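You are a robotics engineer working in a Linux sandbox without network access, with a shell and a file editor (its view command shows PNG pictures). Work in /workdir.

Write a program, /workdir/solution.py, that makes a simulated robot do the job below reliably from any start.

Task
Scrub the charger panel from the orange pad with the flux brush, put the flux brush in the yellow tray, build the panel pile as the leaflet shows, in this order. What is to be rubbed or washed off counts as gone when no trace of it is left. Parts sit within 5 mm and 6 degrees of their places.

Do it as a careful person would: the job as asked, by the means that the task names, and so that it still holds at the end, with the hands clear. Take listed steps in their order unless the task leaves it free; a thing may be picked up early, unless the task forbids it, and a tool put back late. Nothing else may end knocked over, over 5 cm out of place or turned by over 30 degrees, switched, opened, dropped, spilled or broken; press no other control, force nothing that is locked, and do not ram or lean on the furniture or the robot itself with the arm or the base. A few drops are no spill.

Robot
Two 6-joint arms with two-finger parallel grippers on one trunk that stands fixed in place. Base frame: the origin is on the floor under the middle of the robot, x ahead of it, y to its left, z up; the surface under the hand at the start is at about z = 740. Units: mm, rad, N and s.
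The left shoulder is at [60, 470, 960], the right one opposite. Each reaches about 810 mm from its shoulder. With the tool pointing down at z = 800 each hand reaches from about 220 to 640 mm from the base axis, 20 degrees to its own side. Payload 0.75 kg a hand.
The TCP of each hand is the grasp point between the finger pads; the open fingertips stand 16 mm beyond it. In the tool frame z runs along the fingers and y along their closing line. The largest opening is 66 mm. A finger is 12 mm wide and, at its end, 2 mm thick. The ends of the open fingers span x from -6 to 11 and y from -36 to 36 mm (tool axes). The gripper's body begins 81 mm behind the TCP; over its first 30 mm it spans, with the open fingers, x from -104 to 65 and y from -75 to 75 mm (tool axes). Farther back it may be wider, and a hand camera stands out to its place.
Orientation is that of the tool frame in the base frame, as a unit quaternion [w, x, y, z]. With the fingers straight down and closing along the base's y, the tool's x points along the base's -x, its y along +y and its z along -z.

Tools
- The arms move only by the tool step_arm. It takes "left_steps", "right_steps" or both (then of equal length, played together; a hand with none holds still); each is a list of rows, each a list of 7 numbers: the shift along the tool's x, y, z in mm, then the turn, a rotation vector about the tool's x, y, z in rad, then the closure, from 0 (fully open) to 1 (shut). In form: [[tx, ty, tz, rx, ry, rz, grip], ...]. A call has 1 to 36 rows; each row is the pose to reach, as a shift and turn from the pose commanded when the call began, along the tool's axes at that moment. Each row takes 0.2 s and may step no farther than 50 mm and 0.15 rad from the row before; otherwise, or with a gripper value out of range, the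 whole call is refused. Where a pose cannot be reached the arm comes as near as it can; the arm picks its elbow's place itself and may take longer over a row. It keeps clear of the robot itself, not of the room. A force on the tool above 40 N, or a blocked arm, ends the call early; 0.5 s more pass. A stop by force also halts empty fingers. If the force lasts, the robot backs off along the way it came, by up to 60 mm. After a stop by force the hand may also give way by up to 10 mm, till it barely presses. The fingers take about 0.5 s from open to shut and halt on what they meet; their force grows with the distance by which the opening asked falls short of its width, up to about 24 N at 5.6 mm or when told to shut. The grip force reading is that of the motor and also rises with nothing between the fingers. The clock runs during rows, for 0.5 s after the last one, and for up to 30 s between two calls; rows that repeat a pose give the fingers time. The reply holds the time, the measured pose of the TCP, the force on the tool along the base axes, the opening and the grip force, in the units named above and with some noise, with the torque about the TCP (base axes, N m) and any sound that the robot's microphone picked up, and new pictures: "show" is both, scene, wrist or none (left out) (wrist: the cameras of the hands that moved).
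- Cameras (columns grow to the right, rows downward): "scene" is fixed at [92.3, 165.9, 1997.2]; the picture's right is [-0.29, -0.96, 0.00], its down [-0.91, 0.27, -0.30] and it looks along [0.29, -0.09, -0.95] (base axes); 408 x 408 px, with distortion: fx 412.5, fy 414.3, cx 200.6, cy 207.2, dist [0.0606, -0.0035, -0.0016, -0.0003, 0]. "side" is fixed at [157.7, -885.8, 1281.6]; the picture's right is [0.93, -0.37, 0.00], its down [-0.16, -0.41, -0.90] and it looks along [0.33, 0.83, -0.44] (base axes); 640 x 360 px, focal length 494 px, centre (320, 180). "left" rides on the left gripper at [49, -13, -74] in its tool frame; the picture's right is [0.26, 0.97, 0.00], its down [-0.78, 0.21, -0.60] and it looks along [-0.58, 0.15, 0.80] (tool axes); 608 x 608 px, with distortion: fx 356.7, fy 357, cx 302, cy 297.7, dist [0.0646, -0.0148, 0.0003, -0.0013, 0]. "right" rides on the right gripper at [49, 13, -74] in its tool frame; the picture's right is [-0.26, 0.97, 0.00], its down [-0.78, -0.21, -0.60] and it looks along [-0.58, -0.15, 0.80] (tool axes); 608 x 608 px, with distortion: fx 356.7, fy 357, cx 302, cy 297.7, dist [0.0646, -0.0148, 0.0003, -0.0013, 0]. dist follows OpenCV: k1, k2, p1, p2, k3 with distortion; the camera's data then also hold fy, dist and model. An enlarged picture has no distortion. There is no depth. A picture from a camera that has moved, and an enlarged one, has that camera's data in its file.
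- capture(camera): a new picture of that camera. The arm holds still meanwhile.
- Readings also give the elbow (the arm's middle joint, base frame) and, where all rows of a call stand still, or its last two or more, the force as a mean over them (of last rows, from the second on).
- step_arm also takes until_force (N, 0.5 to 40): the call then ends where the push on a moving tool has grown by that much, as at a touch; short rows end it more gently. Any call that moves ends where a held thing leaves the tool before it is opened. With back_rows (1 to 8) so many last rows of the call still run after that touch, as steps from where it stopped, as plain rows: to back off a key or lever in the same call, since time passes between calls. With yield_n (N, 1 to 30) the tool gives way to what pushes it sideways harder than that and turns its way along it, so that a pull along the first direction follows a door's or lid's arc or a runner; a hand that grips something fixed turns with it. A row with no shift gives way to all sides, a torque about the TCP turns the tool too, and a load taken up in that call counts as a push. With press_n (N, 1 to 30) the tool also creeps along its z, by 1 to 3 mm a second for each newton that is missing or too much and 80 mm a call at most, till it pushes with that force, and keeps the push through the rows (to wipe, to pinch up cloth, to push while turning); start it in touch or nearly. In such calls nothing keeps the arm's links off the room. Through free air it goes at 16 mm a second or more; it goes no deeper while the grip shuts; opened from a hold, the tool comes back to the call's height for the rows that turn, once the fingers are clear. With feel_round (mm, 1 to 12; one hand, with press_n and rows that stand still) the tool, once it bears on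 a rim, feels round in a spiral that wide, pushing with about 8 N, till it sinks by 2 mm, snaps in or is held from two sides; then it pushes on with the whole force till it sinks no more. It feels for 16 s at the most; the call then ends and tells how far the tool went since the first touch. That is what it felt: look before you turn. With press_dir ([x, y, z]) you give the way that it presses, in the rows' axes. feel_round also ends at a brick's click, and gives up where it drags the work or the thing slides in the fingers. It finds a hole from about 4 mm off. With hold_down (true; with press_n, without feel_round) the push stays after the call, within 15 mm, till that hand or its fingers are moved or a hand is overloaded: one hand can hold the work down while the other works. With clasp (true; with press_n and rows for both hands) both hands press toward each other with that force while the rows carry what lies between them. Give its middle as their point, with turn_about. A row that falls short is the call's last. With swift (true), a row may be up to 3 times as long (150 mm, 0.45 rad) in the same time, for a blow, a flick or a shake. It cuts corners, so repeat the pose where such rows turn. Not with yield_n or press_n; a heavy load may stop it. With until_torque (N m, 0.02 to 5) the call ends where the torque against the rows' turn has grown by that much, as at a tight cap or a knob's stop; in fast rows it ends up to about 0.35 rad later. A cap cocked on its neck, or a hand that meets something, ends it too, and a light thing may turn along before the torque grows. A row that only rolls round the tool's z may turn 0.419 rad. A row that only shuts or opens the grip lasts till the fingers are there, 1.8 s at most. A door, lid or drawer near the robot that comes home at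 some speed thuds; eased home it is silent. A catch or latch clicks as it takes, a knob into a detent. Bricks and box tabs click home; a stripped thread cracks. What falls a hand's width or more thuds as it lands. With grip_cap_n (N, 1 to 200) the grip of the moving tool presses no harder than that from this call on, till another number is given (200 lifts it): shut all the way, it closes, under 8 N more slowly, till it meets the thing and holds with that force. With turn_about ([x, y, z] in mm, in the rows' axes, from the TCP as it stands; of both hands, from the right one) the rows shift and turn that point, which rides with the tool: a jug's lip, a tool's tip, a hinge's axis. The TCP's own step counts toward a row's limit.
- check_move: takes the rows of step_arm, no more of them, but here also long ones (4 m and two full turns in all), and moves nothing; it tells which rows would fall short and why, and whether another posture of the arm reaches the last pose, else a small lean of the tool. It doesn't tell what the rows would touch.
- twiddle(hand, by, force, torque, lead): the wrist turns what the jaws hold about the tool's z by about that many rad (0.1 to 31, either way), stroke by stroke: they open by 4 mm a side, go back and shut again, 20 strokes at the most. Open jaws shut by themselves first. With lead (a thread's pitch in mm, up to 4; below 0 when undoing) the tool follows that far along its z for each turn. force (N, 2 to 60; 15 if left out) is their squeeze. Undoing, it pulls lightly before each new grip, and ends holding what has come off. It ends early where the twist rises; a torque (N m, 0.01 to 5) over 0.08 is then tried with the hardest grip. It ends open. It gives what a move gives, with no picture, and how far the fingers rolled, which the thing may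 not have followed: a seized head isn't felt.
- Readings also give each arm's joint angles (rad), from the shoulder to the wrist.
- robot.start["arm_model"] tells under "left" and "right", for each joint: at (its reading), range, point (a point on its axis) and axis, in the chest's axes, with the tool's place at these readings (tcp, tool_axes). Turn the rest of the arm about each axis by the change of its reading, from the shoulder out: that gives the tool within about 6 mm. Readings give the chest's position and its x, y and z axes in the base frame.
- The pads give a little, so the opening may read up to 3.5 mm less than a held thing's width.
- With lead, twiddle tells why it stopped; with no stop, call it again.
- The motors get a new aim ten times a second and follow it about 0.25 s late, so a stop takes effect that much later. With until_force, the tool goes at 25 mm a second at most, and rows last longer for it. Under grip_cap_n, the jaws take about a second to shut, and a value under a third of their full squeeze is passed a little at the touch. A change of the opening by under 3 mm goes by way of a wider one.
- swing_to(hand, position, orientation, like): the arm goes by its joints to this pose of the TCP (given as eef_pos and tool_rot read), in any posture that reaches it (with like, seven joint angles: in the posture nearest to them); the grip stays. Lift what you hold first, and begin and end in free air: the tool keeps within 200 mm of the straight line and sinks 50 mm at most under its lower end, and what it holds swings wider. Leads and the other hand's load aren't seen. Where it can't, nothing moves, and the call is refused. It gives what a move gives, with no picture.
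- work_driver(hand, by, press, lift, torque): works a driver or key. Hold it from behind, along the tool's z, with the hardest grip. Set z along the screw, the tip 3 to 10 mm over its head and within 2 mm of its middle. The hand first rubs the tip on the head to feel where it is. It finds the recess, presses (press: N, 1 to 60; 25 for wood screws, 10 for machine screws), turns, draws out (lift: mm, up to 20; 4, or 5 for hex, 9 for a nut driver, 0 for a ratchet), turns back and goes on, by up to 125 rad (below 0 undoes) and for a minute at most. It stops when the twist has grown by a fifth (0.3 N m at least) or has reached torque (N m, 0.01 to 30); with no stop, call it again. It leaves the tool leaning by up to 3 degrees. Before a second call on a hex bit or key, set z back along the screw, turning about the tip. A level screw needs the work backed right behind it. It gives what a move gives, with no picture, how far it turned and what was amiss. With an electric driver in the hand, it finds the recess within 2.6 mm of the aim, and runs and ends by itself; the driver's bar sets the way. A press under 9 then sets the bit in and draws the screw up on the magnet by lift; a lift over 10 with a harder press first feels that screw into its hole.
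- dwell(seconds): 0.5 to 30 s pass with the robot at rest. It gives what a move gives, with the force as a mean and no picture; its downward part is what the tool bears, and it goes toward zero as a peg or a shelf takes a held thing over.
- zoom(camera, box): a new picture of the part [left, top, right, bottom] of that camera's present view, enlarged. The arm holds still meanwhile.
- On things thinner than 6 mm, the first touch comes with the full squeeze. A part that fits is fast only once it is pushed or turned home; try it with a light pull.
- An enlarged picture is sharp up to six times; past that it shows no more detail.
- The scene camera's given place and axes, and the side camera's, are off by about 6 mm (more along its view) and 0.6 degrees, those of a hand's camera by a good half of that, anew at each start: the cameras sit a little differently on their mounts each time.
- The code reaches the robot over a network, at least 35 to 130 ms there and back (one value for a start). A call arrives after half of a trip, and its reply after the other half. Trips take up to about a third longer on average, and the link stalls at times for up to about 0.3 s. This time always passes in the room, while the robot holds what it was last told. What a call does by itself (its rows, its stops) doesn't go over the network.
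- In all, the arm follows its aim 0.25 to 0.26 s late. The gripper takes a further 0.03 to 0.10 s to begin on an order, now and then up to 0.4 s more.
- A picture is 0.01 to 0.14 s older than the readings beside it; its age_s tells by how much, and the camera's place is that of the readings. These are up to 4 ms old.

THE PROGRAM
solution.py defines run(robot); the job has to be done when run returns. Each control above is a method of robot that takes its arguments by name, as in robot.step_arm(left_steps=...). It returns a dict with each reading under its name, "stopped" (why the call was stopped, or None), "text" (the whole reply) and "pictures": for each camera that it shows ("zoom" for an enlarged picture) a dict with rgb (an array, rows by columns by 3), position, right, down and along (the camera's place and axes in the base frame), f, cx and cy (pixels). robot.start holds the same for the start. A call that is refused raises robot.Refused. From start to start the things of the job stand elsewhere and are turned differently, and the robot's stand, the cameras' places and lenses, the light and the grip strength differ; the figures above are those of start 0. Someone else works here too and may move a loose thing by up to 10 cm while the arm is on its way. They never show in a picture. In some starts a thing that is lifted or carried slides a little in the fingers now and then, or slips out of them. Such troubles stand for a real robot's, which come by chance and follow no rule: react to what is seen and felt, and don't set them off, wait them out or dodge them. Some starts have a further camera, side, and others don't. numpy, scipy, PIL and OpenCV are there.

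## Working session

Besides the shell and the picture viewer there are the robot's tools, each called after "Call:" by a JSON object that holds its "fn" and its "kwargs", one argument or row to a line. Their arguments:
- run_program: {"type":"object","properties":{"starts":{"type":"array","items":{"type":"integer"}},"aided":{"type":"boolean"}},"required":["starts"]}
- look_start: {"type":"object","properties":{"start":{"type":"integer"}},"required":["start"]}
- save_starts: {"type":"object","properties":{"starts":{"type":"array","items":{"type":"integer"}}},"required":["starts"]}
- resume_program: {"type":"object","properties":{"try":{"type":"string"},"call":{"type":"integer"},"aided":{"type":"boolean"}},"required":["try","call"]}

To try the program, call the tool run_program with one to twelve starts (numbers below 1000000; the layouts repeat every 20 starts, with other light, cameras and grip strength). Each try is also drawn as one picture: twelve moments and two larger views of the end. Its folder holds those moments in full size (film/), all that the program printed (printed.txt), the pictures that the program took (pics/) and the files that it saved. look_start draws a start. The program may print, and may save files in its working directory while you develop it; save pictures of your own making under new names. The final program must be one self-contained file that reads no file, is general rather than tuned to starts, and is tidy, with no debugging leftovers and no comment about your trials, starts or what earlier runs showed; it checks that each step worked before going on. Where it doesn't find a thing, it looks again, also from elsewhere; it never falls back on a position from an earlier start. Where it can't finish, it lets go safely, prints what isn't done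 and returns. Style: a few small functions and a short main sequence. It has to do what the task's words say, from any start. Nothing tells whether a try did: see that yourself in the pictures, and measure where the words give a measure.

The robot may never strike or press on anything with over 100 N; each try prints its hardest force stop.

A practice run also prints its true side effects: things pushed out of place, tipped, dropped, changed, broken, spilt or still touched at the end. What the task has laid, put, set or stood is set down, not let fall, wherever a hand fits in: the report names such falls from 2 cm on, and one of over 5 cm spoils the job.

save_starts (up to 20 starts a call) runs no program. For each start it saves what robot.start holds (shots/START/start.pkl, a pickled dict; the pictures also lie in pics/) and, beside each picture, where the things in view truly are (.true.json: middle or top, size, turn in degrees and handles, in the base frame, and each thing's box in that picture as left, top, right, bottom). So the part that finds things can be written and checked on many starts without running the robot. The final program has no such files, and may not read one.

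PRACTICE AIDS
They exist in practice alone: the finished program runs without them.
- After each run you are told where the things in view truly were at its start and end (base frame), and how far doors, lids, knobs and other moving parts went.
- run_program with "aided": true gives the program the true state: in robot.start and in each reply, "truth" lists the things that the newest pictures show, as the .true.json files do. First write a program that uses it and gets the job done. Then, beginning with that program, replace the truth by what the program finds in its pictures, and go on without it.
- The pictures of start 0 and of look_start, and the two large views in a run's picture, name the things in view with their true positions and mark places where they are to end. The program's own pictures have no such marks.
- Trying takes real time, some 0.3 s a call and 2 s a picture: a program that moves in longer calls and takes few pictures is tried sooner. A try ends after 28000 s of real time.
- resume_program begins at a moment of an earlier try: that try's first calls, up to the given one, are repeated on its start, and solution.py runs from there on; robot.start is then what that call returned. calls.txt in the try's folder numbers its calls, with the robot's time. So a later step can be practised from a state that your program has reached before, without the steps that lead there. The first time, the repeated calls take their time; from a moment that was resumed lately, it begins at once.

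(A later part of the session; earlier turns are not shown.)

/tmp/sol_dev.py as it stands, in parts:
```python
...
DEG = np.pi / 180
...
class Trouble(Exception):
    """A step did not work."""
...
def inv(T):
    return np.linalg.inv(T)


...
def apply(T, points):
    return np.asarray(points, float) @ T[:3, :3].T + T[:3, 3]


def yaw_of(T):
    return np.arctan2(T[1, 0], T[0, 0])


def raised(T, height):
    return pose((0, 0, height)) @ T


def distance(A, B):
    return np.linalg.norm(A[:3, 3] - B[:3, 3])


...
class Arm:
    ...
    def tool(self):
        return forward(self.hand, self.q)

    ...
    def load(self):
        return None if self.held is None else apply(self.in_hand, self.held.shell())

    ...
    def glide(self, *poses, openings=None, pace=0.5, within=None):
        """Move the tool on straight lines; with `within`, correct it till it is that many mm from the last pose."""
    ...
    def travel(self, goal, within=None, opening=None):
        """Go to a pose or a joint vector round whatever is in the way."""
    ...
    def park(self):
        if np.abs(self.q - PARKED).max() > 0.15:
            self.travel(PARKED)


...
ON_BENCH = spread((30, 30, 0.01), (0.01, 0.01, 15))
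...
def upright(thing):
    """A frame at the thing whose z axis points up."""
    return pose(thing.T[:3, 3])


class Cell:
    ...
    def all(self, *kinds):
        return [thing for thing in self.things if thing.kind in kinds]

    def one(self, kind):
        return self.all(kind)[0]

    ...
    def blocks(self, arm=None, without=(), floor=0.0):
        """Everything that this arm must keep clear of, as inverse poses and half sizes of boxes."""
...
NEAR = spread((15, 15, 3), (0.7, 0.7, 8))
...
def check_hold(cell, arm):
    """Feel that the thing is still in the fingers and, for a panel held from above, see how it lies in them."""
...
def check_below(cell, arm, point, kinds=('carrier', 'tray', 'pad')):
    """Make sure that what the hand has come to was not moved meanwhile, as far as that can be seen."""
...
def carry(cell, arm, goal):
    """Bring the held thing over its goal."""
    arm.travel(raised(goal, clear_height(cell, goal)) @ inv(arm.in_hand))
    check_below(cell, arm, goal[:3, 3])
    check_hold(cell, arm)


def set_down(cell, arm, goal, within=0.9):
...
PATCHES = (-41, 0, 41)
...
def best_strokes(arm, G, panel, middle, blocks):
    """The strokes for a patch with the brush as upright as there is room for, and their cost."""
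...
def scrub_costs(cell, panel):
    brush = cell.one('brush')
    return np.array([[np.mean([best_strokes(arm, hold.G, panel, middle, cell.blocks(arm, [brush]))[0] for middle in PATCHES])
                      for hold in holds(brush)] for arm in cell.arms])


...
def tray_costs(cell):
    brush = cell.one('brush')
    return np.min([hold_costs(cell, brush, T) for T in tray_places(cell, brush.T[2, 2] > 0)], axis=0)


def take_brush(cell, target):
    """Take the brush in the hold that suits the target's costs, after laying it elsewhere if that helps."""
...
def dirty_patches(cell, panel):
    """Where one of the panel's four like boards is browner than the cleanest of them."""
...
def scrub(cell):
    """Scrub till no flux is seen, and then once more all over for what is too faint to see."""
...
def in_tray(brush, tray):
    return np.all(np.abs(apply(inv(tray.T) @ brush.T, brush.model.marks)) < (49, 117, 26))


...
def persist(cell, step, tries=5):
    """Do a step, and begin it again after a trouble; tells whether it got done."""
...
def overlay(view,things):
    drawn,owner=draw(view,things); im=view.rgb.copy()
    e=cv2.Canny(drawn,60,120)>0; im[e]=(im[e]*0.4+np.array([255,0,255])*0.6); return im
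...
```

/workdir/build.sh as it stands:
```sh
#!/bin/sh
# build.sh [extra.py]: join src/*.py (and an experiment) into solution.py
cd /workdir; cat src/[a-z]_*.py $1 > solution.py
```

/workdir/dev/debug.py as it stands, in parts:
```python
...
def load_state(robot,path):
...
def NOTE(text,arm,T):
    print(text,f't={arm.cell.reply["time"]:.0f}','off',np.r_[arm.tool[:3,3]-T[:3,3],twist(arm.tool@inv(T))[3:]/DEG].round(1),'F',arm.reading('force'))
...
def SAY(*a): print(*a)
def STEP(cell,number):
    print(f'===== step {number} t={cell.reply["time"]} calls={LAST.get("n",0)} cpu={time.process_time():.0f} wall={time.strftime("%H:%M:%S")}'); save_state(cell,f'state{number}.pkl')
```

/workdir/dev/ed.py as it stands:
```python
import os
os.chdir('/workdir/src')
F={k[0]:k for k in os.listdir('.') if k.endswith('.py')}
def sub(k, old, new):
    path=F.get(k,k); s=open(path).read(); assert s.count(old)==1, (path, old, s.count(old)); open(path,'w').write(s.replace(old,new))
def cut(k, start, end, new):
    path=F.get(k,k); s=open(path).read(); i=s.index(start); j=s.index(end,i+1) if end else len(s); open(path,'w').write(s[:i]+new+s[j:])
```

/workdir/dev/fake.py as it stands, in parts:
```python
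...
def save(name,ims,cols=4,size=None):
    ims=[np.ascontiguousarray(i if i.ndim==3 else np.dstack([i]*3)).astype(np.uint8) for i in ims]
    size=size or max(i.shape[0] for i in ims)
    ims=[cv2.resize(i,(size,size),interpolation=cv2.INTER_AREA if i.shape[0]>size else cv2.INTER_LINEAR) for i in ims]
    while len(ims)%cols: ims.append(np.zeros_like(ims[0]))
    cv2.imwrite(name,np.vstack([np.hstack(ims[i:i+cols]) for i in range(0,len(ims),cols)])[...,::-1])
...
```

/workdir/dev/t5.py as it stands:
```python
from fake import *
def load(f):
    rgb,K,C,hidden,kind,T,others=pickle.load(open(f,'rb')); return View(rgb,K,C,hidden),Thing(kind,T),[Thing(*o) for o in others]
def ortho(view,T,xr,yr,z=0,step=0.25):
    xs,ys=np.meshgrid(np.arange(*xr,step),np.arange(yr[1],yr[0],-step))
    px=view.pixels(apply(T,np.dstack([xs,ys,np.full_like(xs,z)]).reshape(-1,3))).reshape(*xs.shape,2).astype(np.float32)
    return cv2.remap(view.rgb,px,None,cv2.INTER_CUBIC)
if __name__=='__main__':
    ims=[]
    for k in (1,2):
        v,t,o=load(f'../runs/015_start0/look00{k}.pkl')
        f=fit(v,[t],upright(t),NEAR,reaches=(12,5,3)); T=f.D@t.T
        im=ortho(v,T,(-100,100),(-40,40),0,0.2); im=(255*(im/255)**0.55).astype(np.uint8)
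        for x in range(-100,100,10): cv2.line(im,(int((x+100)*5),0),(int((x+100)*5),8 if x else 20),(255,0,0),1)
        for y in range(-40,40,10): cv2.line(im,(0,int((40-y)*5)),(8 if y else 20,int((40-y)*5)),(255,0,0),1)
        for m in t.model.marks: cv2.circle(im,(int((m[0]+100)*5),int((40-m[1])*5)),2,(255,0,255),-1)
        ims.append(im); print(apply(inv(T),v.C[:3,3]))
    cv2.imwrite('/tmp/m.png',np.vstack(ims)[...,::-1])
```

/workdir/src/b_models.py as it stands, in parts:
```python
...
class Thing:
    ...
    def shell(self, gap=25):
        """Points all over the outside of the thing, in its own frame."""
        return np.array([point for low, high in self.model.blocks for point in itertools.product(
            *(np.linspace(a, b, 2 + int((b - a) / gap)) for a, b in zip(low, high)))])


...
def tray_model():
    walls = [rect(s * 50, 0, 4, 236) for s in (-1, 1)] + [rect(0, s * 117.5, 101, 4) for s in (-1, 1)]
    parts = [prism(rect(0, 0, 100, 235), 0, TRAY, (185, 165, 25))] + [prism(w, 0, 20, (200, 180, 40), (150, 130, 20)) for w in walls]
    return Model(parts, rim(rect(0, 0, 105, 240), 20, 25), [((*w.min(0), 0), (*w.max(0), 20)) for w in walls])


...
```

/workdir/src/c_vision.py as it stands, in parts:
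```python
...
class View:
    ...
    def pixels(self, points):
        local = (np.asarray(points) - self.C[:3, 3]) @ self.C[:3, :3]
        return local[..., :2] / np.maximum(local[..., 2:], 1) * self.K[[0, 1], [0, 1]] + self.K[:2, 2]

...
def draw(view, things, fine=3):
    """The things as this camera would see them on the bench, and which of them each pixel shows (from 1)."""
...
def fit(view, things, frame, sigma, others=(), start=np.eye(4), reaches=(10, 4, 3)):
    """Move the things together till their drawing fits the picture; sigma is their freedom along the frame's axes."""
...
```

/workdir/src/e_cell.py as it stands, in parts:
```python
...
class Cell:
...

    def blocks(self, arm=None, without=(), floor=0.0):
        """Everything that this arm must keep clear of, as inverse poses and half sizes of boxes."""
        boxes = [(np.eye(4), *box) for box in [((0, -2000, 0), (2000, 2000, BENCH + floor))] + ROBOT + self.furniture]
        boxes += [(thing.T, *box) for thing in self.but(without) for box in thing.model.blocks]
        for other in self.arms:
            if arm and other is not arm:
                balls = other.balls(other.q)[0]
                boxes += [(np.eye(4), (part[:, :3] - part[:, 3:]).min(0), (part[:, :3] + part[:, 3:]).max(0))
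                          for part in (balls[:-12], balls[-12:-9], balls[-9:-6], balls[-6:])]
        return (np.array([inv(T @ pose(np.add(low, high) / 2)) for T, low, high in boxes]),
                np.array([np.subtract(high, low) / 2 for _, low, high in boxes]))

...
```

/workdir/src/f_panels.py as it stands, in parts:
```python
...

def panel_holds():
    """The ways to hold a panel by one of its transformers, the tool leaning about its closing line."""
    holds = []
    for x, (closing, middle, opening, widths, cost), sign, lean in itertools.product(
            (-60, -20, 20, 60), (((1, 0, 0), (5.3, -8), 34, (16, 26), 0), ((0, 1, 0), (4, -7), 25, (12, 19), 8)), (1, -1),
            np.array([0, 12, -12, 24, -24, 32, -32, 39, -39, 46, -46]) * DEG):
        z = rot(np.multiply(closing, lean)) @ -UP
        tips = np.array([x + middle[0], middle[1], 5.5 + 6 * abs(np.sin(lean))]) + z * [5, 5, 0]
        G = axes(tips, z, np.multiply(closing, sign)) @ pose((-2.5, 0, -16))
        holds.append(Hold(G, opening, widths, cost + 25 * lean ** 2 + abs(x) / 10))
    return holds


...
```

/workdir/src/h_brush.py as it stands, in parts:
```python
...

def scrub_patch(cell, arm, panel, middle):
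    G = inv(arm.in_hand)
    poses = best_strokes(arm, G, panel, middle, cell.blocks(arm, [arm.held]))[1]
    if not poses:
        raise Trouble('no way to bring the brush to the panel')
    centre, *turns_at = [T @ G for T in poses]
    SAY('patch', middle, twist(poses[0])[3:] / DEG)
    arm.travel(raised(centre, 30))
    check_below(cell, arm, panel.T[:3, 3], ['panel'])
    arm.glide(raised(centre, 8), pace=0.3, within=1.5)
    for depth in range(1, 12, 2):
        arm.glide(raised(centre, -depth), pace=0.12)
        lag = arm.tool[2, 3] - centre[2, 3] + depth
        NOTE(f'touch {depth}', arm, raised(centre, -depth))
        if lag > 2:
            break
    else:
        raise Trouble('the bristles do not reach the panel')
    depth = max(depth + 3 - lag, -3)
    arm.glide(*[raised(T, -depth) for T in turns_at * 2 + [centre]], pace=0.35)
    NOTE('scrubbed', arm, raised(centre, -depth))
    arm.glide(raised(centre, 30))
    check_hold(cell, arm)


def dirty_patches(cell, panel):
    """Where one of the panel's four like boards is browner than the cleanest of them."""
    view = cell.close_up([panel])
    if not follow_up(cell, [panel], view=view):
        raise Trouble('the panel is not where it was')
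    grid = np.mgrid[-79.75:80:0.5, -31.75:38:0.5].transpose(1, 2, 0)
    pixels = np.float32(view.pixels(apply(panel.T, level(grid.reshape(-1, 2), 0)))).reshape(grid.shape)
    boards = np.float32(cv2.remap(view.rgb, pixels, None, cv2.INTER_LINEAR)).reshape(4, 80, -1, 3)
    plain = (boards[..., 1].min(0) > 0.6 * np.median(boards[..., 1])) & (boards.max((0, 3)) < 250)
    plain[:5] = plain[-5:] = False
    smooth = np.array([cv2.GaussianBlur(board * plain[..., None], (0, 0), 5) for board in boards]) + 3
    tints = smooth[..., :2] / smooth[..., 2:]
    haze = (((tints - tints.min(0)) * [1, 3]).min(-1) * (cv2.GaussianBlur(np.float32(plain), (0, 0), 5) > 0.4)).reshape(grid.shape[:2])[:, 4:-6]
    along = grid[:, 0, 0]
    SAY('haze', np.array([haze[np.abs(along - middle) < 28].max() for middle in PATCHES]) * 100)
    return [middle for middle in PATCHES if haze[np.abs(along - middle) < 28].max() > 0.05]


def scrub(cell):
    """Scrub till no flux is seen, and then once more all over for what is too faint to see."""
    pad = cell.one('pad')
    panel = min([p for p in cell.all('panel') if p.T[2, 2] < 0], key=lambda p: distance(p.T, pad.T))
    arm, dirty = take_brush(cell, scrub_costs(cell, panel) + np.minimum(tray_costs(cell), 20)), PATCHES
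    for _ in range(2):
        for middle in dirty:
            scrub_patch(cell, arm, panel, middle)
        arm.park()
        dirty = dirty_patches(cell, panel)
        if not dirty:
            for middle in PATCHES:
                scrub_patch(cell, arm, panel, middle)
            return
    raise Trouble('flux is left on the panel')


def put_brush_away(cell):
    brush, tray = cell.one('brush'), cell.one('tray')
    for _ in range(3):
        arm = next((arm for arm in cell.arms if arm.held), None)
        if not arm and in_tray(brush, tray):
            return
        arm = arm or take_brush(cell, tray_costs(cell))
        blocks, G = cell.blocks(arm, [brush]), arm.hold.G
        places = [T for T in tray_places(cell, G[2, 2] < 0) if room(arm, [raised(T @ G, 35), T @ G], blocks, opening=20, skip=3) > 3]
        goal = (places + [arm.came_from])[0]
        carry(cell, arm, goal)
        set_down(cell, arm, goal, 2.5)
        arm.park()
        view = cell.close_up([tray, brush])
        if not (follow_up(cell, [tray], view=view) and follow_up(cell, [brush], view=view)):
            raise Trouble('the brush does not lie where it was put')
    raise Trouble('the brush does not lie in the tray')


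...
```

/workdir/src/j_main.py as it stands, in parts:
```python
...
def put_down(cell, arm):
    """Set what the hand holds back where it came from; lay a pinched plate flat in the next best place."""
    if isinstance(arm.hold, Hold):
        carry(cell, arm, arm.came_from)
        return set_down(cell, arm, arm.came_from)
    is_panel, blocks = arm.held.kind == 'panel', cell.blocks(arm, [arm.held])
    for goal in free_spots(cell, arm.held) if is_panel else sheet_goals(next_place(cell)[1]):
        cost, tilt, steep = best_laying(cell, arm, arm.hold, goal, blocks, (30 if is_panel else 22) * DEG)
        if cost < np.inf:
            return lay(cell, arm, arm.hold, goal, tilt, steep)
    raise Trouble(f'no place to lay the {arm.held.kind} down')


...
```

```bash
sleep 500; cat /tmp/b.txt /tmp/c.txt
```

```text
2 R0hop(270,-180,120) brushR5[(24,70),(30,70),(35,70)] [16s] L3 L2 <l0,0,t20,s28> L3 R14 <l0,0,t15,s22> R22 FLIPR(-80,32,a0,lift30)->(286,70,92,t20,s30) L2 <l0,0,t15,s22> 29s
4 R2hop(450,-450,0) brushR2[(77,130),(77,120),(52,100)] [23s] R3 R2 <l0,0,t25,s37> L3 L2 <l0,0,t20,s28> L3 FLIPR(-80,32,a0,lift35)->(270,-180,180,t30,s36) [7s] R2 <l0,0,t15,s22> 42s
5 R0hop(270,-210,120) brushR5[(29,70),(30,70),(31,60)] [16s] L3 L2 <l0,0,t20,s28> L6 R18 <l0,0,t15,s22> R30 FLIPL(80,-32,a0,lift35)->(290,104,77,t25,s48) L2 <l0,0,t10,s22> 27s
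17 R0hop(300,-90,60) brushR5[(16,60),(29,70),(37,70)] [15s] L3 L2 <l0,0,t20,s28> L3 R18 <l0,0,t15,s22> R22 FLIPR(-80,32,a0,lift30)->(297,93,100,t20,s30) L2 <l0,0,t10,s22> 27s
19 R0hop(270,-300,-60) brushR5[(20,70),(36,70),(61,130)] [18s] R3 L10 <l-44,0,t20,s28> R3 R3 <l-22,0,t20,s22> L14 FLIPL(80,-32,a0,lift35)->(288,-60,90,t20,s30) R2 <l-22,0,t15,s22> 32s
15 R0hop(300,-150,120) brushR5[(29,60),(30,60),(24,60)] [17s] L3 L2 <l0,0,t20,s28> L18 L3 <l0,0,t15,s22> FLIPL(80,-32,a0,lift35)->(305,105,88,t20,s30) [6s] L3 R3hop(270,-90,90) L2 <l0,0,t10,s22> 34s
13 R0hop(270,-240,120) brushR5[(30,80),(29,80),(34,70)] [19s] R6 R2 <l0,0,t20,s28> L10 L3 <l0,0,t15,s22> L10 FLIPL(80,-32,a0,lift30)->(276,-27,88,t20,s30) R2 <l0,0,t15,s22> 30s
14 brushR2[(24,50),(38,80),(35,70)] [8s] L6 R14 <l0,0,t20,s28> L6 R10 <l0,0,t15,s22> FLIPL(80,-32,a0,lift35)->(323,3,91,t20,s30) L6 L2hop(323,3,-89) [6s] R10 <l0,0,t10,s22> 22s
16 brushR2[(32,70),(33,60),(32,60)] [12s] R18 L3 <l0,0,t15,s22> R18 L3 <l0,0,t10,s22> L10 FLIPL(80,-32,a0,lift35)->(321,56,90,t20,s30) L3 <l0,0,t10,s22> 22s
0 brushR2[(16,0),(16,0),(18,0)] [6s] L18 L6 <l0,0,t20,s28> L18 R14 <l0,0,t15,s22> FLIPL(-8,-43,a0,lift35)->(389,37,-87,t30,s36) L14 R2hop(389,37,-87) L6 <l0,0,t10,s22> 17s
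1 brushR2[(16,0),(16,0),(16,0)] [6s] L18 L6 <l0,0,t20,s28> L14 FLIPL(-8,-43,a0,lift40)->(370,33,-92,t35,s41) L6 <l0,0,t15,s22> R2hop(370,33,-92) [53s] L18 R6hop(420,-150,-150) L14 <l0,0,t10,s22> 71s
3 brushR2[(16,0),(16,0),(16,0)] [6s] R14 R3 <l-44,0,t20,s28> FLIPR(-8,-43,a0,lift35)->(385,-81,-94,t30,s36) R14 R18 <l0,-20,t15,s22> L2hop(390,120,-60) [50s] R14 L14 <l0,-20,t10,s22> 66s
6 brushR2[(19,0),(19,0),(24,0)] [7s] L14 L18 <l-22,0,t20,s28> FLIPL(80,-32,a0,lift35)->(389,27,85,t20,s30) L10 R3hop(389,27,85) [41s] L18 <l-22,0,t15,s22> R3hop(420,-150,0) R14 L3hop(389,27,85) [25s] L18 <l0,0,t20,s22> 85s
7 brushR2[(16,0),(16,0),(16,0)] [5s] R18 L10 <l0,0,t20,s28> R14 L10 <l0,0,t15,s22> L18 FLIPR(32,-43,a0,lift35)->(388,-10,-90,t30,s36) R6 <l0,0,t15,s22> 12s
8 brushR2[(19,0),(43,60),(41,50)] [9s] L6 L2 <l0,0,t20,s28> L6 L18 <l0,0,t15,s22> FLIPL(80,-32,a0,lift35)->(332,99,97,t20,s30) L6 R14 <l0,0,t10,s22> 18s
9 R2hop(300,-150,30) brushR5[(29,80),(24,70),(16,70)] [13s] R10 L6 <l-22,0,t20,s28> R10 L6 <l0,0,t20,s22> L18 FLIPL(80,-32,a0,lift35)->(300,2,76,t20,s30) R3 <l0,0,t15,s22> 26s
10 brushR2[(19,0),(17,0),(24,0)] [8s] L10 L11 <l0,0,t20,s28> L10 R14 <l0,0,t15,s22> FLIPL(-3,-43,a-20,lift55)->(350,14,-87,t35,s53) L10 R2hop(350,14,-87) L3 <l0,0,t10,s22> 22s
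11 brushR2[(16,0),(16,0),(16,0)] [6s] R14 FLIPR(-8,-43,a0,lift35)->(396,-87,-96,t30,s30) R3 <l-22,20,t20,s22> R18 R3hop(396,-87,-96) [5s] R3 <l-22,20,t15,s22> L2hop(420,120,-60) [47s] R14 L7hop(396,-87,-96) R3 <l0,20,t20,s22> 72s
12 brushR3[(16,40),(16,30),(19,10)] [7s] L3 L2 <l0,0,t20,s28> L3 L18 <l0,0,t15,s22> FLIPL(80,-32,a-20,lift35)->(346,132,-99,t35,s41) L3 R6hop(360,-30,180) L2 <l0,0,t10,s22> 18s
18 brushR2[(19,0),(19,0),(24,0)] [6s] L10 L3 <l0,0,t20,s28> L10 R18 <l0,0,t15,s22> FLIPL(32,-43,a0,lift35)->(364,26,-106,t35,s47) L10 R10 <l0,0,t10,s22> 13s
```

```bash
cd /workdir/dev; python - <<'EOF'
from ed import *
sub('b',"[((*w.min(0), 0), (*w.max(0), 20)) for w in walls])","[((*w.min(0), 0), (*w.max(0), 20)) for w in walls] + [((-50, -117, 0), (50, 117, 1))])")
cut('h','def scrub_patch','def dirty_patches','''def touch(arm, T, deepest):
    """Lower the bristles till they hold the hand back; how far below T to aim for a light pressure, or None."""
    arm.glide(raised(T, 8), pace=0.3, within=1.5)
    for depth in range(1, deepest + 1, 2):
        arm.glide(raised(T, -depth), pace=0.12)
        NOTE(f'touch {depth}', arm, raised(T, -depth))
        if arm.tool[2, 3] - T[2, 3] + depth > 2:
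            return min(3, arm.tool[2, 3] - T[2, 3]) * -1 + 3
    arm.glide(raised(T, 30))
    return None


def scrub_patch(cell, panel, middle, target):
    """Scrub one patch; a brush that has tipped in the fingers is first laid down and taken anew."""
    for deepest in (5, 11):
        arm = cell.busy_arm() or take_brush(cell, target)
        G = inv(arm.in_hand)
        poses = best_strokes(arm, G, panel, middle, cell.blocks(arm, [arm.held]))[1]
        if not poses:
            raise Trouble('no way to bring the brush to the panel')
        centre, *turns_at = [T @ G for T in poses]
        SAY('patch', middle, 'roll', np.arcsin(poses[0][2, 2]) / DEG, yaw_of(poses[0]) / DEG)
        arm.travel(raised(centre, 30))
        check_below(cell, arm, panel.T[:3, 3], ['panel'])
        check_hold(cell, arm)
        if (depth := touch(arm, centre, deepest)) is not None:
            depths = depth + np.linspace(0, 4 * poses[0][2, 2] ** 2, 2 * len(turns_at) + 1)
            arm.glide(*[raised(T, -depth) for T, depth in zip(turns_at * 2 + [centre], depths)], pace=0.35)
            NOTE('scrubbed', arm, raised(centre, -depths[-1]))
            arm.glide(raised(centre, 30))
            return check_hold(cell, arm)
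        put_back(cell, arm)
    raise Trouble('the bristles do not reach the panel')


''')
sub('h',"return min(3, arm.tool[2, 3] - T[2, 3]) * -1 + 3","return max(T[2, 3] - arm.tool[2, 3] + 3, -3)")
cut('h','def scrub(cell','def put_brush_away','''def scrub(cell):
    """Scrub till no flux is seen, and then once more all over for what is too faint to see."""
    pad = cell.one('pad')
    panel = min([p for p in cell.all('panel') if p.T[2, 2] < 0], key=lambda p: distance(p.T, pad.T))
    target, dirty = scrub_costs(cell, panel) + np.minimum(tray_costs(cell), 20), PATCHES
    for _ in range(3):
        for middle in dirty:
            scrub_patch(cell, panel, middle, target)
        cell.busy_arm().park()
        dirty = dirty_patches(cell, panel)
        if not dirty:
            for middle in PATCHES[::-1]:
                scrub_patch(cell, panel, middle, target)
            return
    raise Trouble('flux is left on the panel')


''')
sub('h',"        arm = next((arm for arm in cell.arms if arm.held), None)\n        if not arm and in_tray(brush, tray):\n            return\n        arm = arm or take_brush(cell, tray_costs(cell))\n",
"        if not cell.busy_arm() and in_tray(brush, tray):\n            return\n        arm = cell.busy_arm() or take_brush(cell, tray_costs(cell))\n")
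sub('e',"    def blocks(self","    def busy_arm(self):\n        return next((arm for arm in self.arms if arm.held), None)\n\n    def blocks(self")
sub('f',"def panel_holds","def put_back(cell, arm):\n    carry(cell, arm, arm.came_from)\n    set_down(cell, arm, arm.came_from)\n\n\ndef panel_holds")
sub('j',"        carry(cell, arm, arm.came_from)\n        return set_down(cell, arm, arm.came_from)\n","        return put_back(cell, arm)\n")
EOF
cat > /workdir/resume.sh <<'EOF'
#!/bin/sh
# resume.sh RUN STEP [LAST_STEP]: build a program that goes on from a saved step
cd /workdir
cat dev/debug.py > /tmp/x.py
cat >> /tmp/x.py <<EOP
def run(robot):
    cell=load_state(robot,'/workdir/runs/$1/state$2.pkl')
    steps=[prepare,scrub,put_brush_away]+[add_part]*9
    for number in range($2,${3:-11}+1):
        STEP(cell,number)
        if not persist(cell,steps[number],${4:-5}): return print('NOT DONE',number)
    STEP(cell,number+1)
EOP
./build.sh /tmp/x.py
python - <<EOP
import pickle
t=pickle.load(open('runs/$1/state$2.pkl','rb'))['reply']['time']; print('time',t)
EOP
grep "step $2 " runs/$1/printed.txt
EOF
chmod +x /workdir/resume.sh; cd /workdir; ./resume.sh 023_start2 1; sed -n 43,47p runs/023_start2/calls.txt | cut -c1-150
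```

```text
time 106.3
===== step 1 t=106.3 calls=45 cpu=31 wall=15:13:27
43 98.4 s capture
44 103.9 s step_arm
45 106.3 s step_arm
46 126.0 s step_arm
47 126.1 s capture
```

Call:
{"fn": "resume_program", "kwargs": {
  "try": "023_start2",
  "call": 45,
  "aided": true
}}

```text
start 2: the program ran to its end; ended at 731 s after 332 calls; force stops 0; side effects: none; picture: runs/024_start2/film.png
truly, at the start (base frame, mm): flux brush middle [251.0, -192.0, 747.0], turned 90.0 degrees; charger panel middle [286.0, 70.0, 754.0], turned 94.0 degrees; yellow tray top [493.0, -335.0, 744.0], turned -90.0 degrees; panel carrier middle [480.0, 93.0, 778.0], turned -96.0 degrees; charger panel middle [390.0, -156.0, 749.0], turned -88.0 degrees; charger panel middle [563.0, -167.0, 749.0], turned -85.0 degrees; separator sheet middle [547.0, 447.0, 838.0], turned 5.0 degrees; charger panel middle [275.0, 306.0, 749.0], turned -102.0 degrees; charger panel middle [419.0, 322.0, 749.0], turned -104.0 degrees; separator sheet middle [544.0, 487.0, 838.0], turned 5.0 degrees; charger panel middle [565.0, 318.0, 749.0], turned -82.0 degrees; cardboard cover middle [540.0, 530.0, 838.0], turned 5.0 degrees; orange pad middle [286.0, 70.0, 742.0], turned -88.0 degrees; sheet holder middle [544.0, 490.0, 762.0], turned -85.0 degrees; leaflet middle [749.0, 123.0, 873.0], turned -87.0 degrees
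truly, at the end (base frame, mm): flux brush middle [498.0, -336.0, 751.0], turned 179.0 degrees; charger panel middle [286.0, 70.0, 754.0], turned 94.0 degrees; yellow tray top [493.0, -335.0, 744.0], turned -90.0 degrees; panel carrier middle [480.0, 93.0, 778.0], turned -96.0 degrees; charger panel middle [435.0, 96.0, 775.0], turned -96.0 degrees; charger panel middle [522.0, 89.0, 796.0], turned -96.0 degrees; separator sheet middle [479.0, 94.0, 765.0], turned -96.0 degrees; charger panel middle [434.0, 98.0, 755.0], turned -96.0 degrees; charger panel middle [524.0, 89.0, 775.0], turned -96.0 degrees; separator sheet middle [478.0, 93.0, 785.0], turned 84.0 degrees; charger panel middle [526.0, 89.0, 755.0], turned -95.0 degrees; cardboard cover middle [540.0, 530.0, 838.0], turned 5.0 degrees
truly, parts that move: bottom left small parts cabinet drawer slides from 0 (shut) to 125 (open) mm: 0 at the start, 0 to 0 on the way, 0 at the end; bottom second small parts cabinet drawer slides from 0 (shut) to 125 (open) mm: 0 at the start, 0 to 0 on the way, 0 at the end; bottom right small parts cabinet drawer slides from 0 (shut) to 125 (open) mm: 0 at the start, 0 to 0 on the way, 0 at the end; bottom third small parts cabinet drawer slides from 0 (shut) to 125 (open) mm: 0 at the start, 0 to 0 on the way, 0 at the end; third right small parts cabinet drawer slides from 0 (shut) to 125 (open) mm: 0 at the start, 0 to 0 on the way, 0 at the end
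/45 [-0.1 -0.1 -0.  -0.   0.   0. ]
look 75 tray 28/28 [-0.1  0.1 -0.   0.   0.   0.1]
look 76 pad 28/28 [ 0.   0.  -0.  -0.   0.  -0.1]
look 77 panel 56/75 [-0.1 -0.  -0.  -0.   0.   0. ]
look 78 brush 43/44 [-0.  0. -0. -0.  0. -0.]
look 79 holder 25/45 [0. 0. 0. 0. 0. 0.]
next turn_over [285.9  66.8 762.6  -2.1  -2.3   0. ] ['right', '', '', '', '', '']
turn right Pinch(point=(-80, 32, 0.8), inward=(1, 0, 0), span=160, depth=14, angle=0.0, side=1) 29.999999999999996 [287.04  66.7  745.    -0.     0.     1.61] 20.0 29.999999999999996
look 80 panel 41/80 [ 3.5 -1.6  0.1 -0.3 -0.4 -0.2]
look 81 panel 41/80 [ 3.5 -1.7  0.1 -0.3 -0.4 -0.2]
Trouble: the panel is not where it was.
look 82 carrier 166/166 [ 0. -0. -0. -0.  0.  0.]
look 83 holder 26/45 [ 0.1  0.1 -0.   0.   0.  -0. ]
look 84 tray 28/28 [-0.  0. -0.  0.  0. -0.]
look 85 pad 28/28 [ 0.  0. -0. -0.  0. -0.]
look 86 panel 55/75 [ 0. -0. -0. -0.  0.  0.]
look 87 brush 43/44 [-0.  0. -0. -0.  0.  0.]
look 88 holder 26/45 [0. 0. 0. 0. 0. 0.]
next turn_over [285.9  66.8 762.6  -2.1  -2.3   0. ] ['right', '', '', '', '', '']
turn right Pinch(point=(-80, 32, 0.8), inward=(1, 0, 0), span=160, depth=14, angle=0.0, side=1) 29.999999999999996 [287.05  66.7  745.    -0.     0.     1.61] 20.0 29.999999999999996
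look 89 panel 41/81 [ 3.2 -1.4  0.1 -0.2 -0.3 -0.1]
look 90 panel 41/81 [ 3.2 -1.4  0.1 -0.3 -0.3 -0.1]
Trouble: the panel is not where it was.
look 91 carrier 166/166 [-0.  0. -0. -0.  0. -0.]
look 92 holder 25/45 [-0.1 -0.1 -0.  -0.   0.   0. ]
look 93 tray 28/28 [-0. -0. -0.  0.  0.  0.]
look 94 pad 28/28 [-0.  0. -0. -0.  0.  0.]
look 95 panel 55/75 [-0.  0. -0. -0.  0. -0.]
look 96 brush 43/44 [-0. -0. -0. -0.  0. -0.]
look 97 holder 25/45 [0. 0. 0. 0. 0. 0.]
next turn_over [285.9  66.8 762.6  -2.1  -2.3   0. ] ['right', '', '', '', '', '']
turn right Pinch(point=(-80, 32, 0.8), inward=(1, 0, 0), span=160, depth=14, angle=0.0, side=1) 29.999999999999996 [287.04  66.71 745.     0.     0.     1.61] 20.0 29.999999999999996
look 98 panel 40/81 [ 3.3 -1.5 -0.4 -0.3 -0.2 -0.1]
look 99 panel 39/81 [ 3.3 -1.5 -0.3 -0.3 -0.2 -0.1]
Trouble: the panel is not where it was.
look 100 carrier 166/166 [ 0. -0. -0. -0.  0.  0.]
look 101 holder 25/45 [ 0.1  0.1 -0.  -0.   0.  -0. ]
look 102 tray 28/28 [-0.  0. -0.  0.  0. -0.]
look 103 pad 28/28 [ 0. -0. -0. -0.  0. -0.]
look 104 panel 55/75 [ 0. -0. -0. -0.  0.  0.]
look 105 brush 43/44 [-0.  0. -0. -0.  0. -0.]
look 106 holder 26/45 [0. 0. 0. 0. 0. 0.]
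NOT DONE 10
```

```bash
cd /workdir; grep -v '^look\|^down\|TRUE\|^   then\|^over\|^snap' runs/024_start2/printed.txt | tr -d '\n' | sed 's/=====/\n=====/g; s/  */ /g' | cut -c1-2600
```

```text
===== step 1 t=106.3 calls=0 cpu=1 wall=15:40:46brush hop 87.05283737235416 33.97068357655286 right [ 270. -180. 747. 0. 0. 2.09]landed t=134 off [ 0.9 1.3 0.7 0.3 -0.2 0.4] F [-1.2, -3.2, 4.9]width 10.7landed t=144 off [-0.7 0.4 -0.2 0.1 0.2 0. ] F [1.1, 0.1, 4.3]brush 33.97068357655286 right 5.235987755982988landed t=161 off [ 0.3 -0.7 -0.9 -0.2 0. -0. ] F [-3.8, -3.7, 5.4]width 10.7patch -41 roll 24.00000000000001 70.0touch 1 t=171 off [ 0.4 1.1 2.9 0.7 -0.5 0.3] F [-3.5, -5.5, 5.5]scrubbed t=185 off [ 1.2 2.1 2.7 0.5 -0.4 0.1] F [9.6, 8.5, -5.5]patch 0 roll 24.00000000000001 70.0touch 1 t=191 off [ 2.4 2.1 2.5 0.6 -0.6 -0.1] F [-0.6, -1.8, 4.3]scrubbed t=205 off [ 2.8 1.2 2.4 0.7 -0.4 -0.1] F [9.0, 9.6, -4.3]patch 41 roll 24.00000000000001 70.0touch 1 t=210 off [-0.3 0.9 1.4 0.6 -0.2 0.3] F [-7.7, -9.8, 6.4]touch 3 t=211 off [ 1. 1.7 3.1 0.7 -0.5 0. ] F [-2.6, -5.1, 5.2]scrubbed t=225 off [ 2.4 1.3 3.4 0.4 -0.3 -0.3] F [9.5, 10.9, -5.2]haze [2.91 2.27 1.38]patch 41 roll 24.00000000000001 70.0touch 1 t=237 off [ 0.5 0.9 1. 0.4 -0.3 0.3] F [-6.5, -9.6, 5.9]touch 3 t=238 off [ 0.8 1.7 3.3 0.7 -0.1 -0.1] F [2.3, 1.6, 5.9]scrubbed t=252 off [ 2.9 1. 2.9 0.6 -0.2 -0. ] F [8.5, 10.3, -4.2]patch 0 roll 24.00000000000001 70.0touch 1 t=261 off [ 0.7 1. 1.6 0.4 -0.5 0.1] F [-6.8, -8.5, 4.8]touch 3 t=262 off [ 1.7 1.2 3. 0.4 -0.3 -0.2] F [-8.1, -8.3, 5.0]scrubbed t=276 off [ 2.2 1.3 3.4 0.6 -0.7 -0.1] F [8.7, 8.8, -5.9]patch -41 roll 24.00000000000001 70.0touch 1 t=282 off [ 0.5 0.1 1.7 0. -0.3 0.2] F [-6.3, -8.0, 4.7]touch 3 t=283 off [ 1.3 1.1 2.1 0.3 -0.5 0.2] F [-5.3, -6.8, 6.4]scrubbed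 t=296 off [ 3.1 2.9 3.6 0.7 -0.6 0. ] F [9.1, 9.2, -5.9]
===== step 2 t=297.6 calls=81 cpu=23 wall=15:45:31landed t=307 off [ 2.4 0.5 1.7 0.1 -0.5 0.2] F [0.5, -0.6, 4.4]
===== step 3 t=315.7 calls=91 cpu=24 wall=15:45:49next move [566.9 314.5 740. -0. -0. -1.4] ['left', (3, array([[ 0. , 0.21, -0.98], [-14.7 , -7.84, 22.92]])), '']landed t=330 off [-1. -0.3 -1. -0.2 0.2 0.3] F [-3.3, 1.0, 4.3]width 22.6landed t=344 off [ 1.6 -0.4 1.6 -0.2 -0.4 0.2] F [-3.1, 3.2, 3.0]off panel [-0.12 1.79 -0. -0. -0. 0.7 ]
===== step 4 t=353.4 calls=114 cpu=29 wall=15:46:33next move [276.5 303.4 740. -0. -0. -1.8] ['left', (2, array([[ 0. , 0. , -1. ], [-14.7, -5.5, 21.5]])), '']landed t=364 off [ 0.6 -0.6 0.8 -0.2 -0. -0.3] F [2.1, -0.8, 4.3]width 22.7landed t=380 off [-0.8 0.7 0.6 -0.1 0.1 -0.1] F [-1.4, 2.2, 5.3]off panel [ 0.09 -0.58 0. -0. -0. -0.17]
===== step 5 t=388.6 calls=138 cpu=35 wall=15:47:30left Pinch(point=(0, 93, 0), inward=(0, -1, 0), span=172, depth=22, angle=np.float64(0.0), side=-1) 20.0 28.0at sheet t=397 off [-0.2 -0.5 0.3 0. -0.1 -0.1] F [1.5, -0.6, 4.9]width 1.5above t=410 off [ 0.3 -0.1 0.7 -0.1 0.1 0. ] F [2.8, -9.6, -8.7]last t=417 off [ 0.3 -1.6 1.6 -0.3 -0.4 -0.2] F [0.1, -1.5, -6.7]off separator [-0.89 -0.04 0. 0. 0. -0.03]
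===== step 6 t=423.5 calls=158 cpu=37 wall=15:48:27next move [420.1 318.8 740. -0. -0. -1.8] ['left', (3, array([[ 0. , 0.21, -0.98], [-14.7 , -7.84, 22.92]])), '']landed t=436 off [-1.4 0.2 -1. 0.1 0.4 -0.3] F [0.6, -1.2, 4.8]width 22.7landed t=452 off [ 0.4 -0.2 0.7 -0.2 -0.1 0.2] F [-7.5, 6.8, 4.2]off panel [-0.61 0.58 0. 0. -0. 0.24]
===== step 7 t=460.7 calls=184 cpu=42 wall=15:49:25next move [ 390. -159.5 740. 0. 0. -1.5] ['right', (14, array([[-0.41, 0. , -0.91], [30.76, -7. , 21.54]])), '']landed t=473 off [ 0. 0.6 -0.1 0.1 0.1 0.1] F [-6.5, -3.8, 5.9]width 15.8landed t=486 off [ 2.2 -1.3 1.1 0. -0.4 -0.2] F [2.2, 3.2, 4.7]off panel [ 1.2 0.82 -0. 0. 0. -0.31]
===== step 8 t=497.6 calls=206 cpu=47 wall=15:50:19left Pinch(point=(0, 93, 0), inward=(0, -1, 0), span=172, depth=22, angle=np.float64(0.0), side=-1) 14.999999999999998 22.0at sheet t=508 off [ 0.6 -0.2 -0.2 -0.2 0. 0. ] F [-0.9, -0.1, 2.1]width 1.4above t=528 off [-0.1 0.3 -0.8 0. 0.2 0.1] F [0.0, 1.0, -1.3]last t=534 off [ 0.3 1.3 -0.9 0. -0. -0.1] F [2.9, -7.8, -9.0]off separator [-0.07 0.67 -0. 0. 0. 0.02]
===== step 9 t=544.4 calls=231 cpu=49 wall=15:51:25next move [ 563.1 -170.8 740. 0. 0. -1.5] ['right', (22, array([[-0.53, 0. , -0.85], [67.71, -7. , 23.57]])), '']landed t=555 off [-0.2 -1.1 -0.7 -0.3 0. 0.2] F [-2.0, -0.9, 3.6]width 15.8landed t=573 off [-0.2 0.4 3. 0.3 -0.1 -0.1] F [3.3, 2.0, 2.5]off panel [-0.04 -1.62 0. -0. 0. 0.26]
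===== step 10 t=583.1 calls=257 cpu=53 wall=15:52:26next turn_over [286. 66.8 762.6 -2.1 -2.3 0. ] ['right', '', '', '', '', '']turn right Pinch(point=(-80, 32, 0.8), inward=(1, 0, 0), span=160, depth=14, angle=0.0, side=1) 29.999999999999996 [286.74 66.68 745. -0. 0. 1.63] 20.0 29.999999999999996Trouble: the panel is not where it was.next turn_over [285.9 66.9 762.6 -2.1 -2.3 0. ] ['right', '', '', '', '', '']turn right Pinch(point=(-80, 32, 0.8), inward=(1, 0, 0), span=160, depth=14, angle=0.0, side=1) 29.999999999999996 [286.99 66.69 745. -0. 0. 1.61] 20.0 29.999999999999996Trouble: the panel is not where it was.next turn_over [285.9 66.8 762.6 -2.1 -2.3 0. ] ['right', '', '', '', '', '']turn right Pinch(point=(-80, 32, 0.8), inward=(1, 0, 0), span=160, depth=14, angle=0.0, side=1) 29.999999999999996 [287.04 66.7 745. -0. 0. 1.61] 20.0 29.999999999999996Trouble: the panel is not where it was.next turn_over [285.9 66.8 762.6 -2.1 -2.3 0. ] ['right', '', '', '', '', '']turn right Pinch(point=(-80, 32, 0.8), inward=(1, 0, 0), span=160, depth=14, angle=0.0, side=1) 29.999999999999996 [287.05 66.7 745. -0. 0. 1.61] 20.0 29.999999999999996Trouble: the panel is not where it was.next turn_over [285.9 66.8 762.6 -2.1 -2.3 0. ] ['right', '', '', '', '', '']turn right Pinch(point=(-80, 32, 0.8), inward=(1, 0, 0), span=160, depth=14, angle=0.0, side=1) 29.999999999999996 [287.04 66.71 745. 0. 0. 1.61] 20.0 29.999999999999996Trouble: the panel is not where it was.NOT DONE 10
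```

```bash
cd /workdir/dev; cat > t16.py <<'EOF'
from t5 import *
def show(f,sigma=None):
    v,t,o=load(f); o=[u for u in o if distance(u.T,t.T)<260 and u.kind!='leaflet']; scene=v.C[2,3]>1500
    r=fit(v,[t],upright(t),ON_BENCH if scene else NEAR,o,reaches=(12,5,3)); T=r.D@t.T; print(f,r.good,r.visible,(T[:3,3]-t.T[:3,3]).round(1))
    im=overlay(v,[Thing(t.kind,T)]) if 0 else v.rgb.copy(); dr=draw(v,[Thing(t.kind,T)]+o)[0]
    px=v.pixels(apply(T,t.shell())); lo=np.maximum(px.min(0)-25,0).astype(int); hi=np.minimum(px.max(0)+25,len(im)).astype(int); s=(hi-lo).max()
    for p in (r.matches[2] if r.matches else []): cv2.circle(dr,tuple(p.round().astype(int)),2,(255,0,255),-1)
    def crop(a): a=cv2.copyMakeBorder(a,0,s,0,s,cv2.BORDER_CONSTANT); return a[lo[1]:lo[1]+s,lo[0]:lo[0]+s]
    return [crop(im),crop(dr)]
if __name__=='__main__':
    save('/tmp/m.png',sum([show(f) for f in sys.argv[1:]],[]),4,480)
EOF
python t16.py ../runs/024_start2/look080.pkl ../runs/024_start2/look077.pkl ../runs/022_start0/look078.pkl ../runs/022_start0/look079.pkl; python - <<'EOF'
from t5 import *
v,t,o=load('../runs/024_start2/look080.pkl'); r=fit(v,[t],upright(t),NEAR,reaches=(12,5,3)); 
v2,t2,o=load('../runs/022_start0/look061.pkl'); r2=fit(v2,[t2],upright(t2),ON_BENCH,reaches=(12,5,3)); 
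ims=[]
for v,T in ((v,r.D@t.T),(v2,r2.D@t2.T)):
    im=ortho(v,T,(-85,85),(-47,47),0,0.125)
    for x in range(-80,81,10): cv2.line(im,(int((x+85)*8),0),(int((x+85)*8),10 if x else 24),(255,0,0),1)
    for y in range(-40,41,10): cv2.line(im,(0,int((47-y)*8)),(10 if y else 24,int((47-y)*8)),(255,0,0),1)
    ims.append(im)
cv2.imwrite('/tmp/n.png',ims[1][...,::-1])
EOF
```

```text
../runs/024_start2/look080.pkl 41 80 [ 3.5 -1.6  0.1]
../runs/024_start2/look077.pkl 55 75 [-0. -0. -0.]
../runs/022_start0/look078.pkl 19 25 [ 0.3 -0.8 -2.7]
../runs/022_start0/look079.pkl 37 52 [0.5 0.1 0.4]
```

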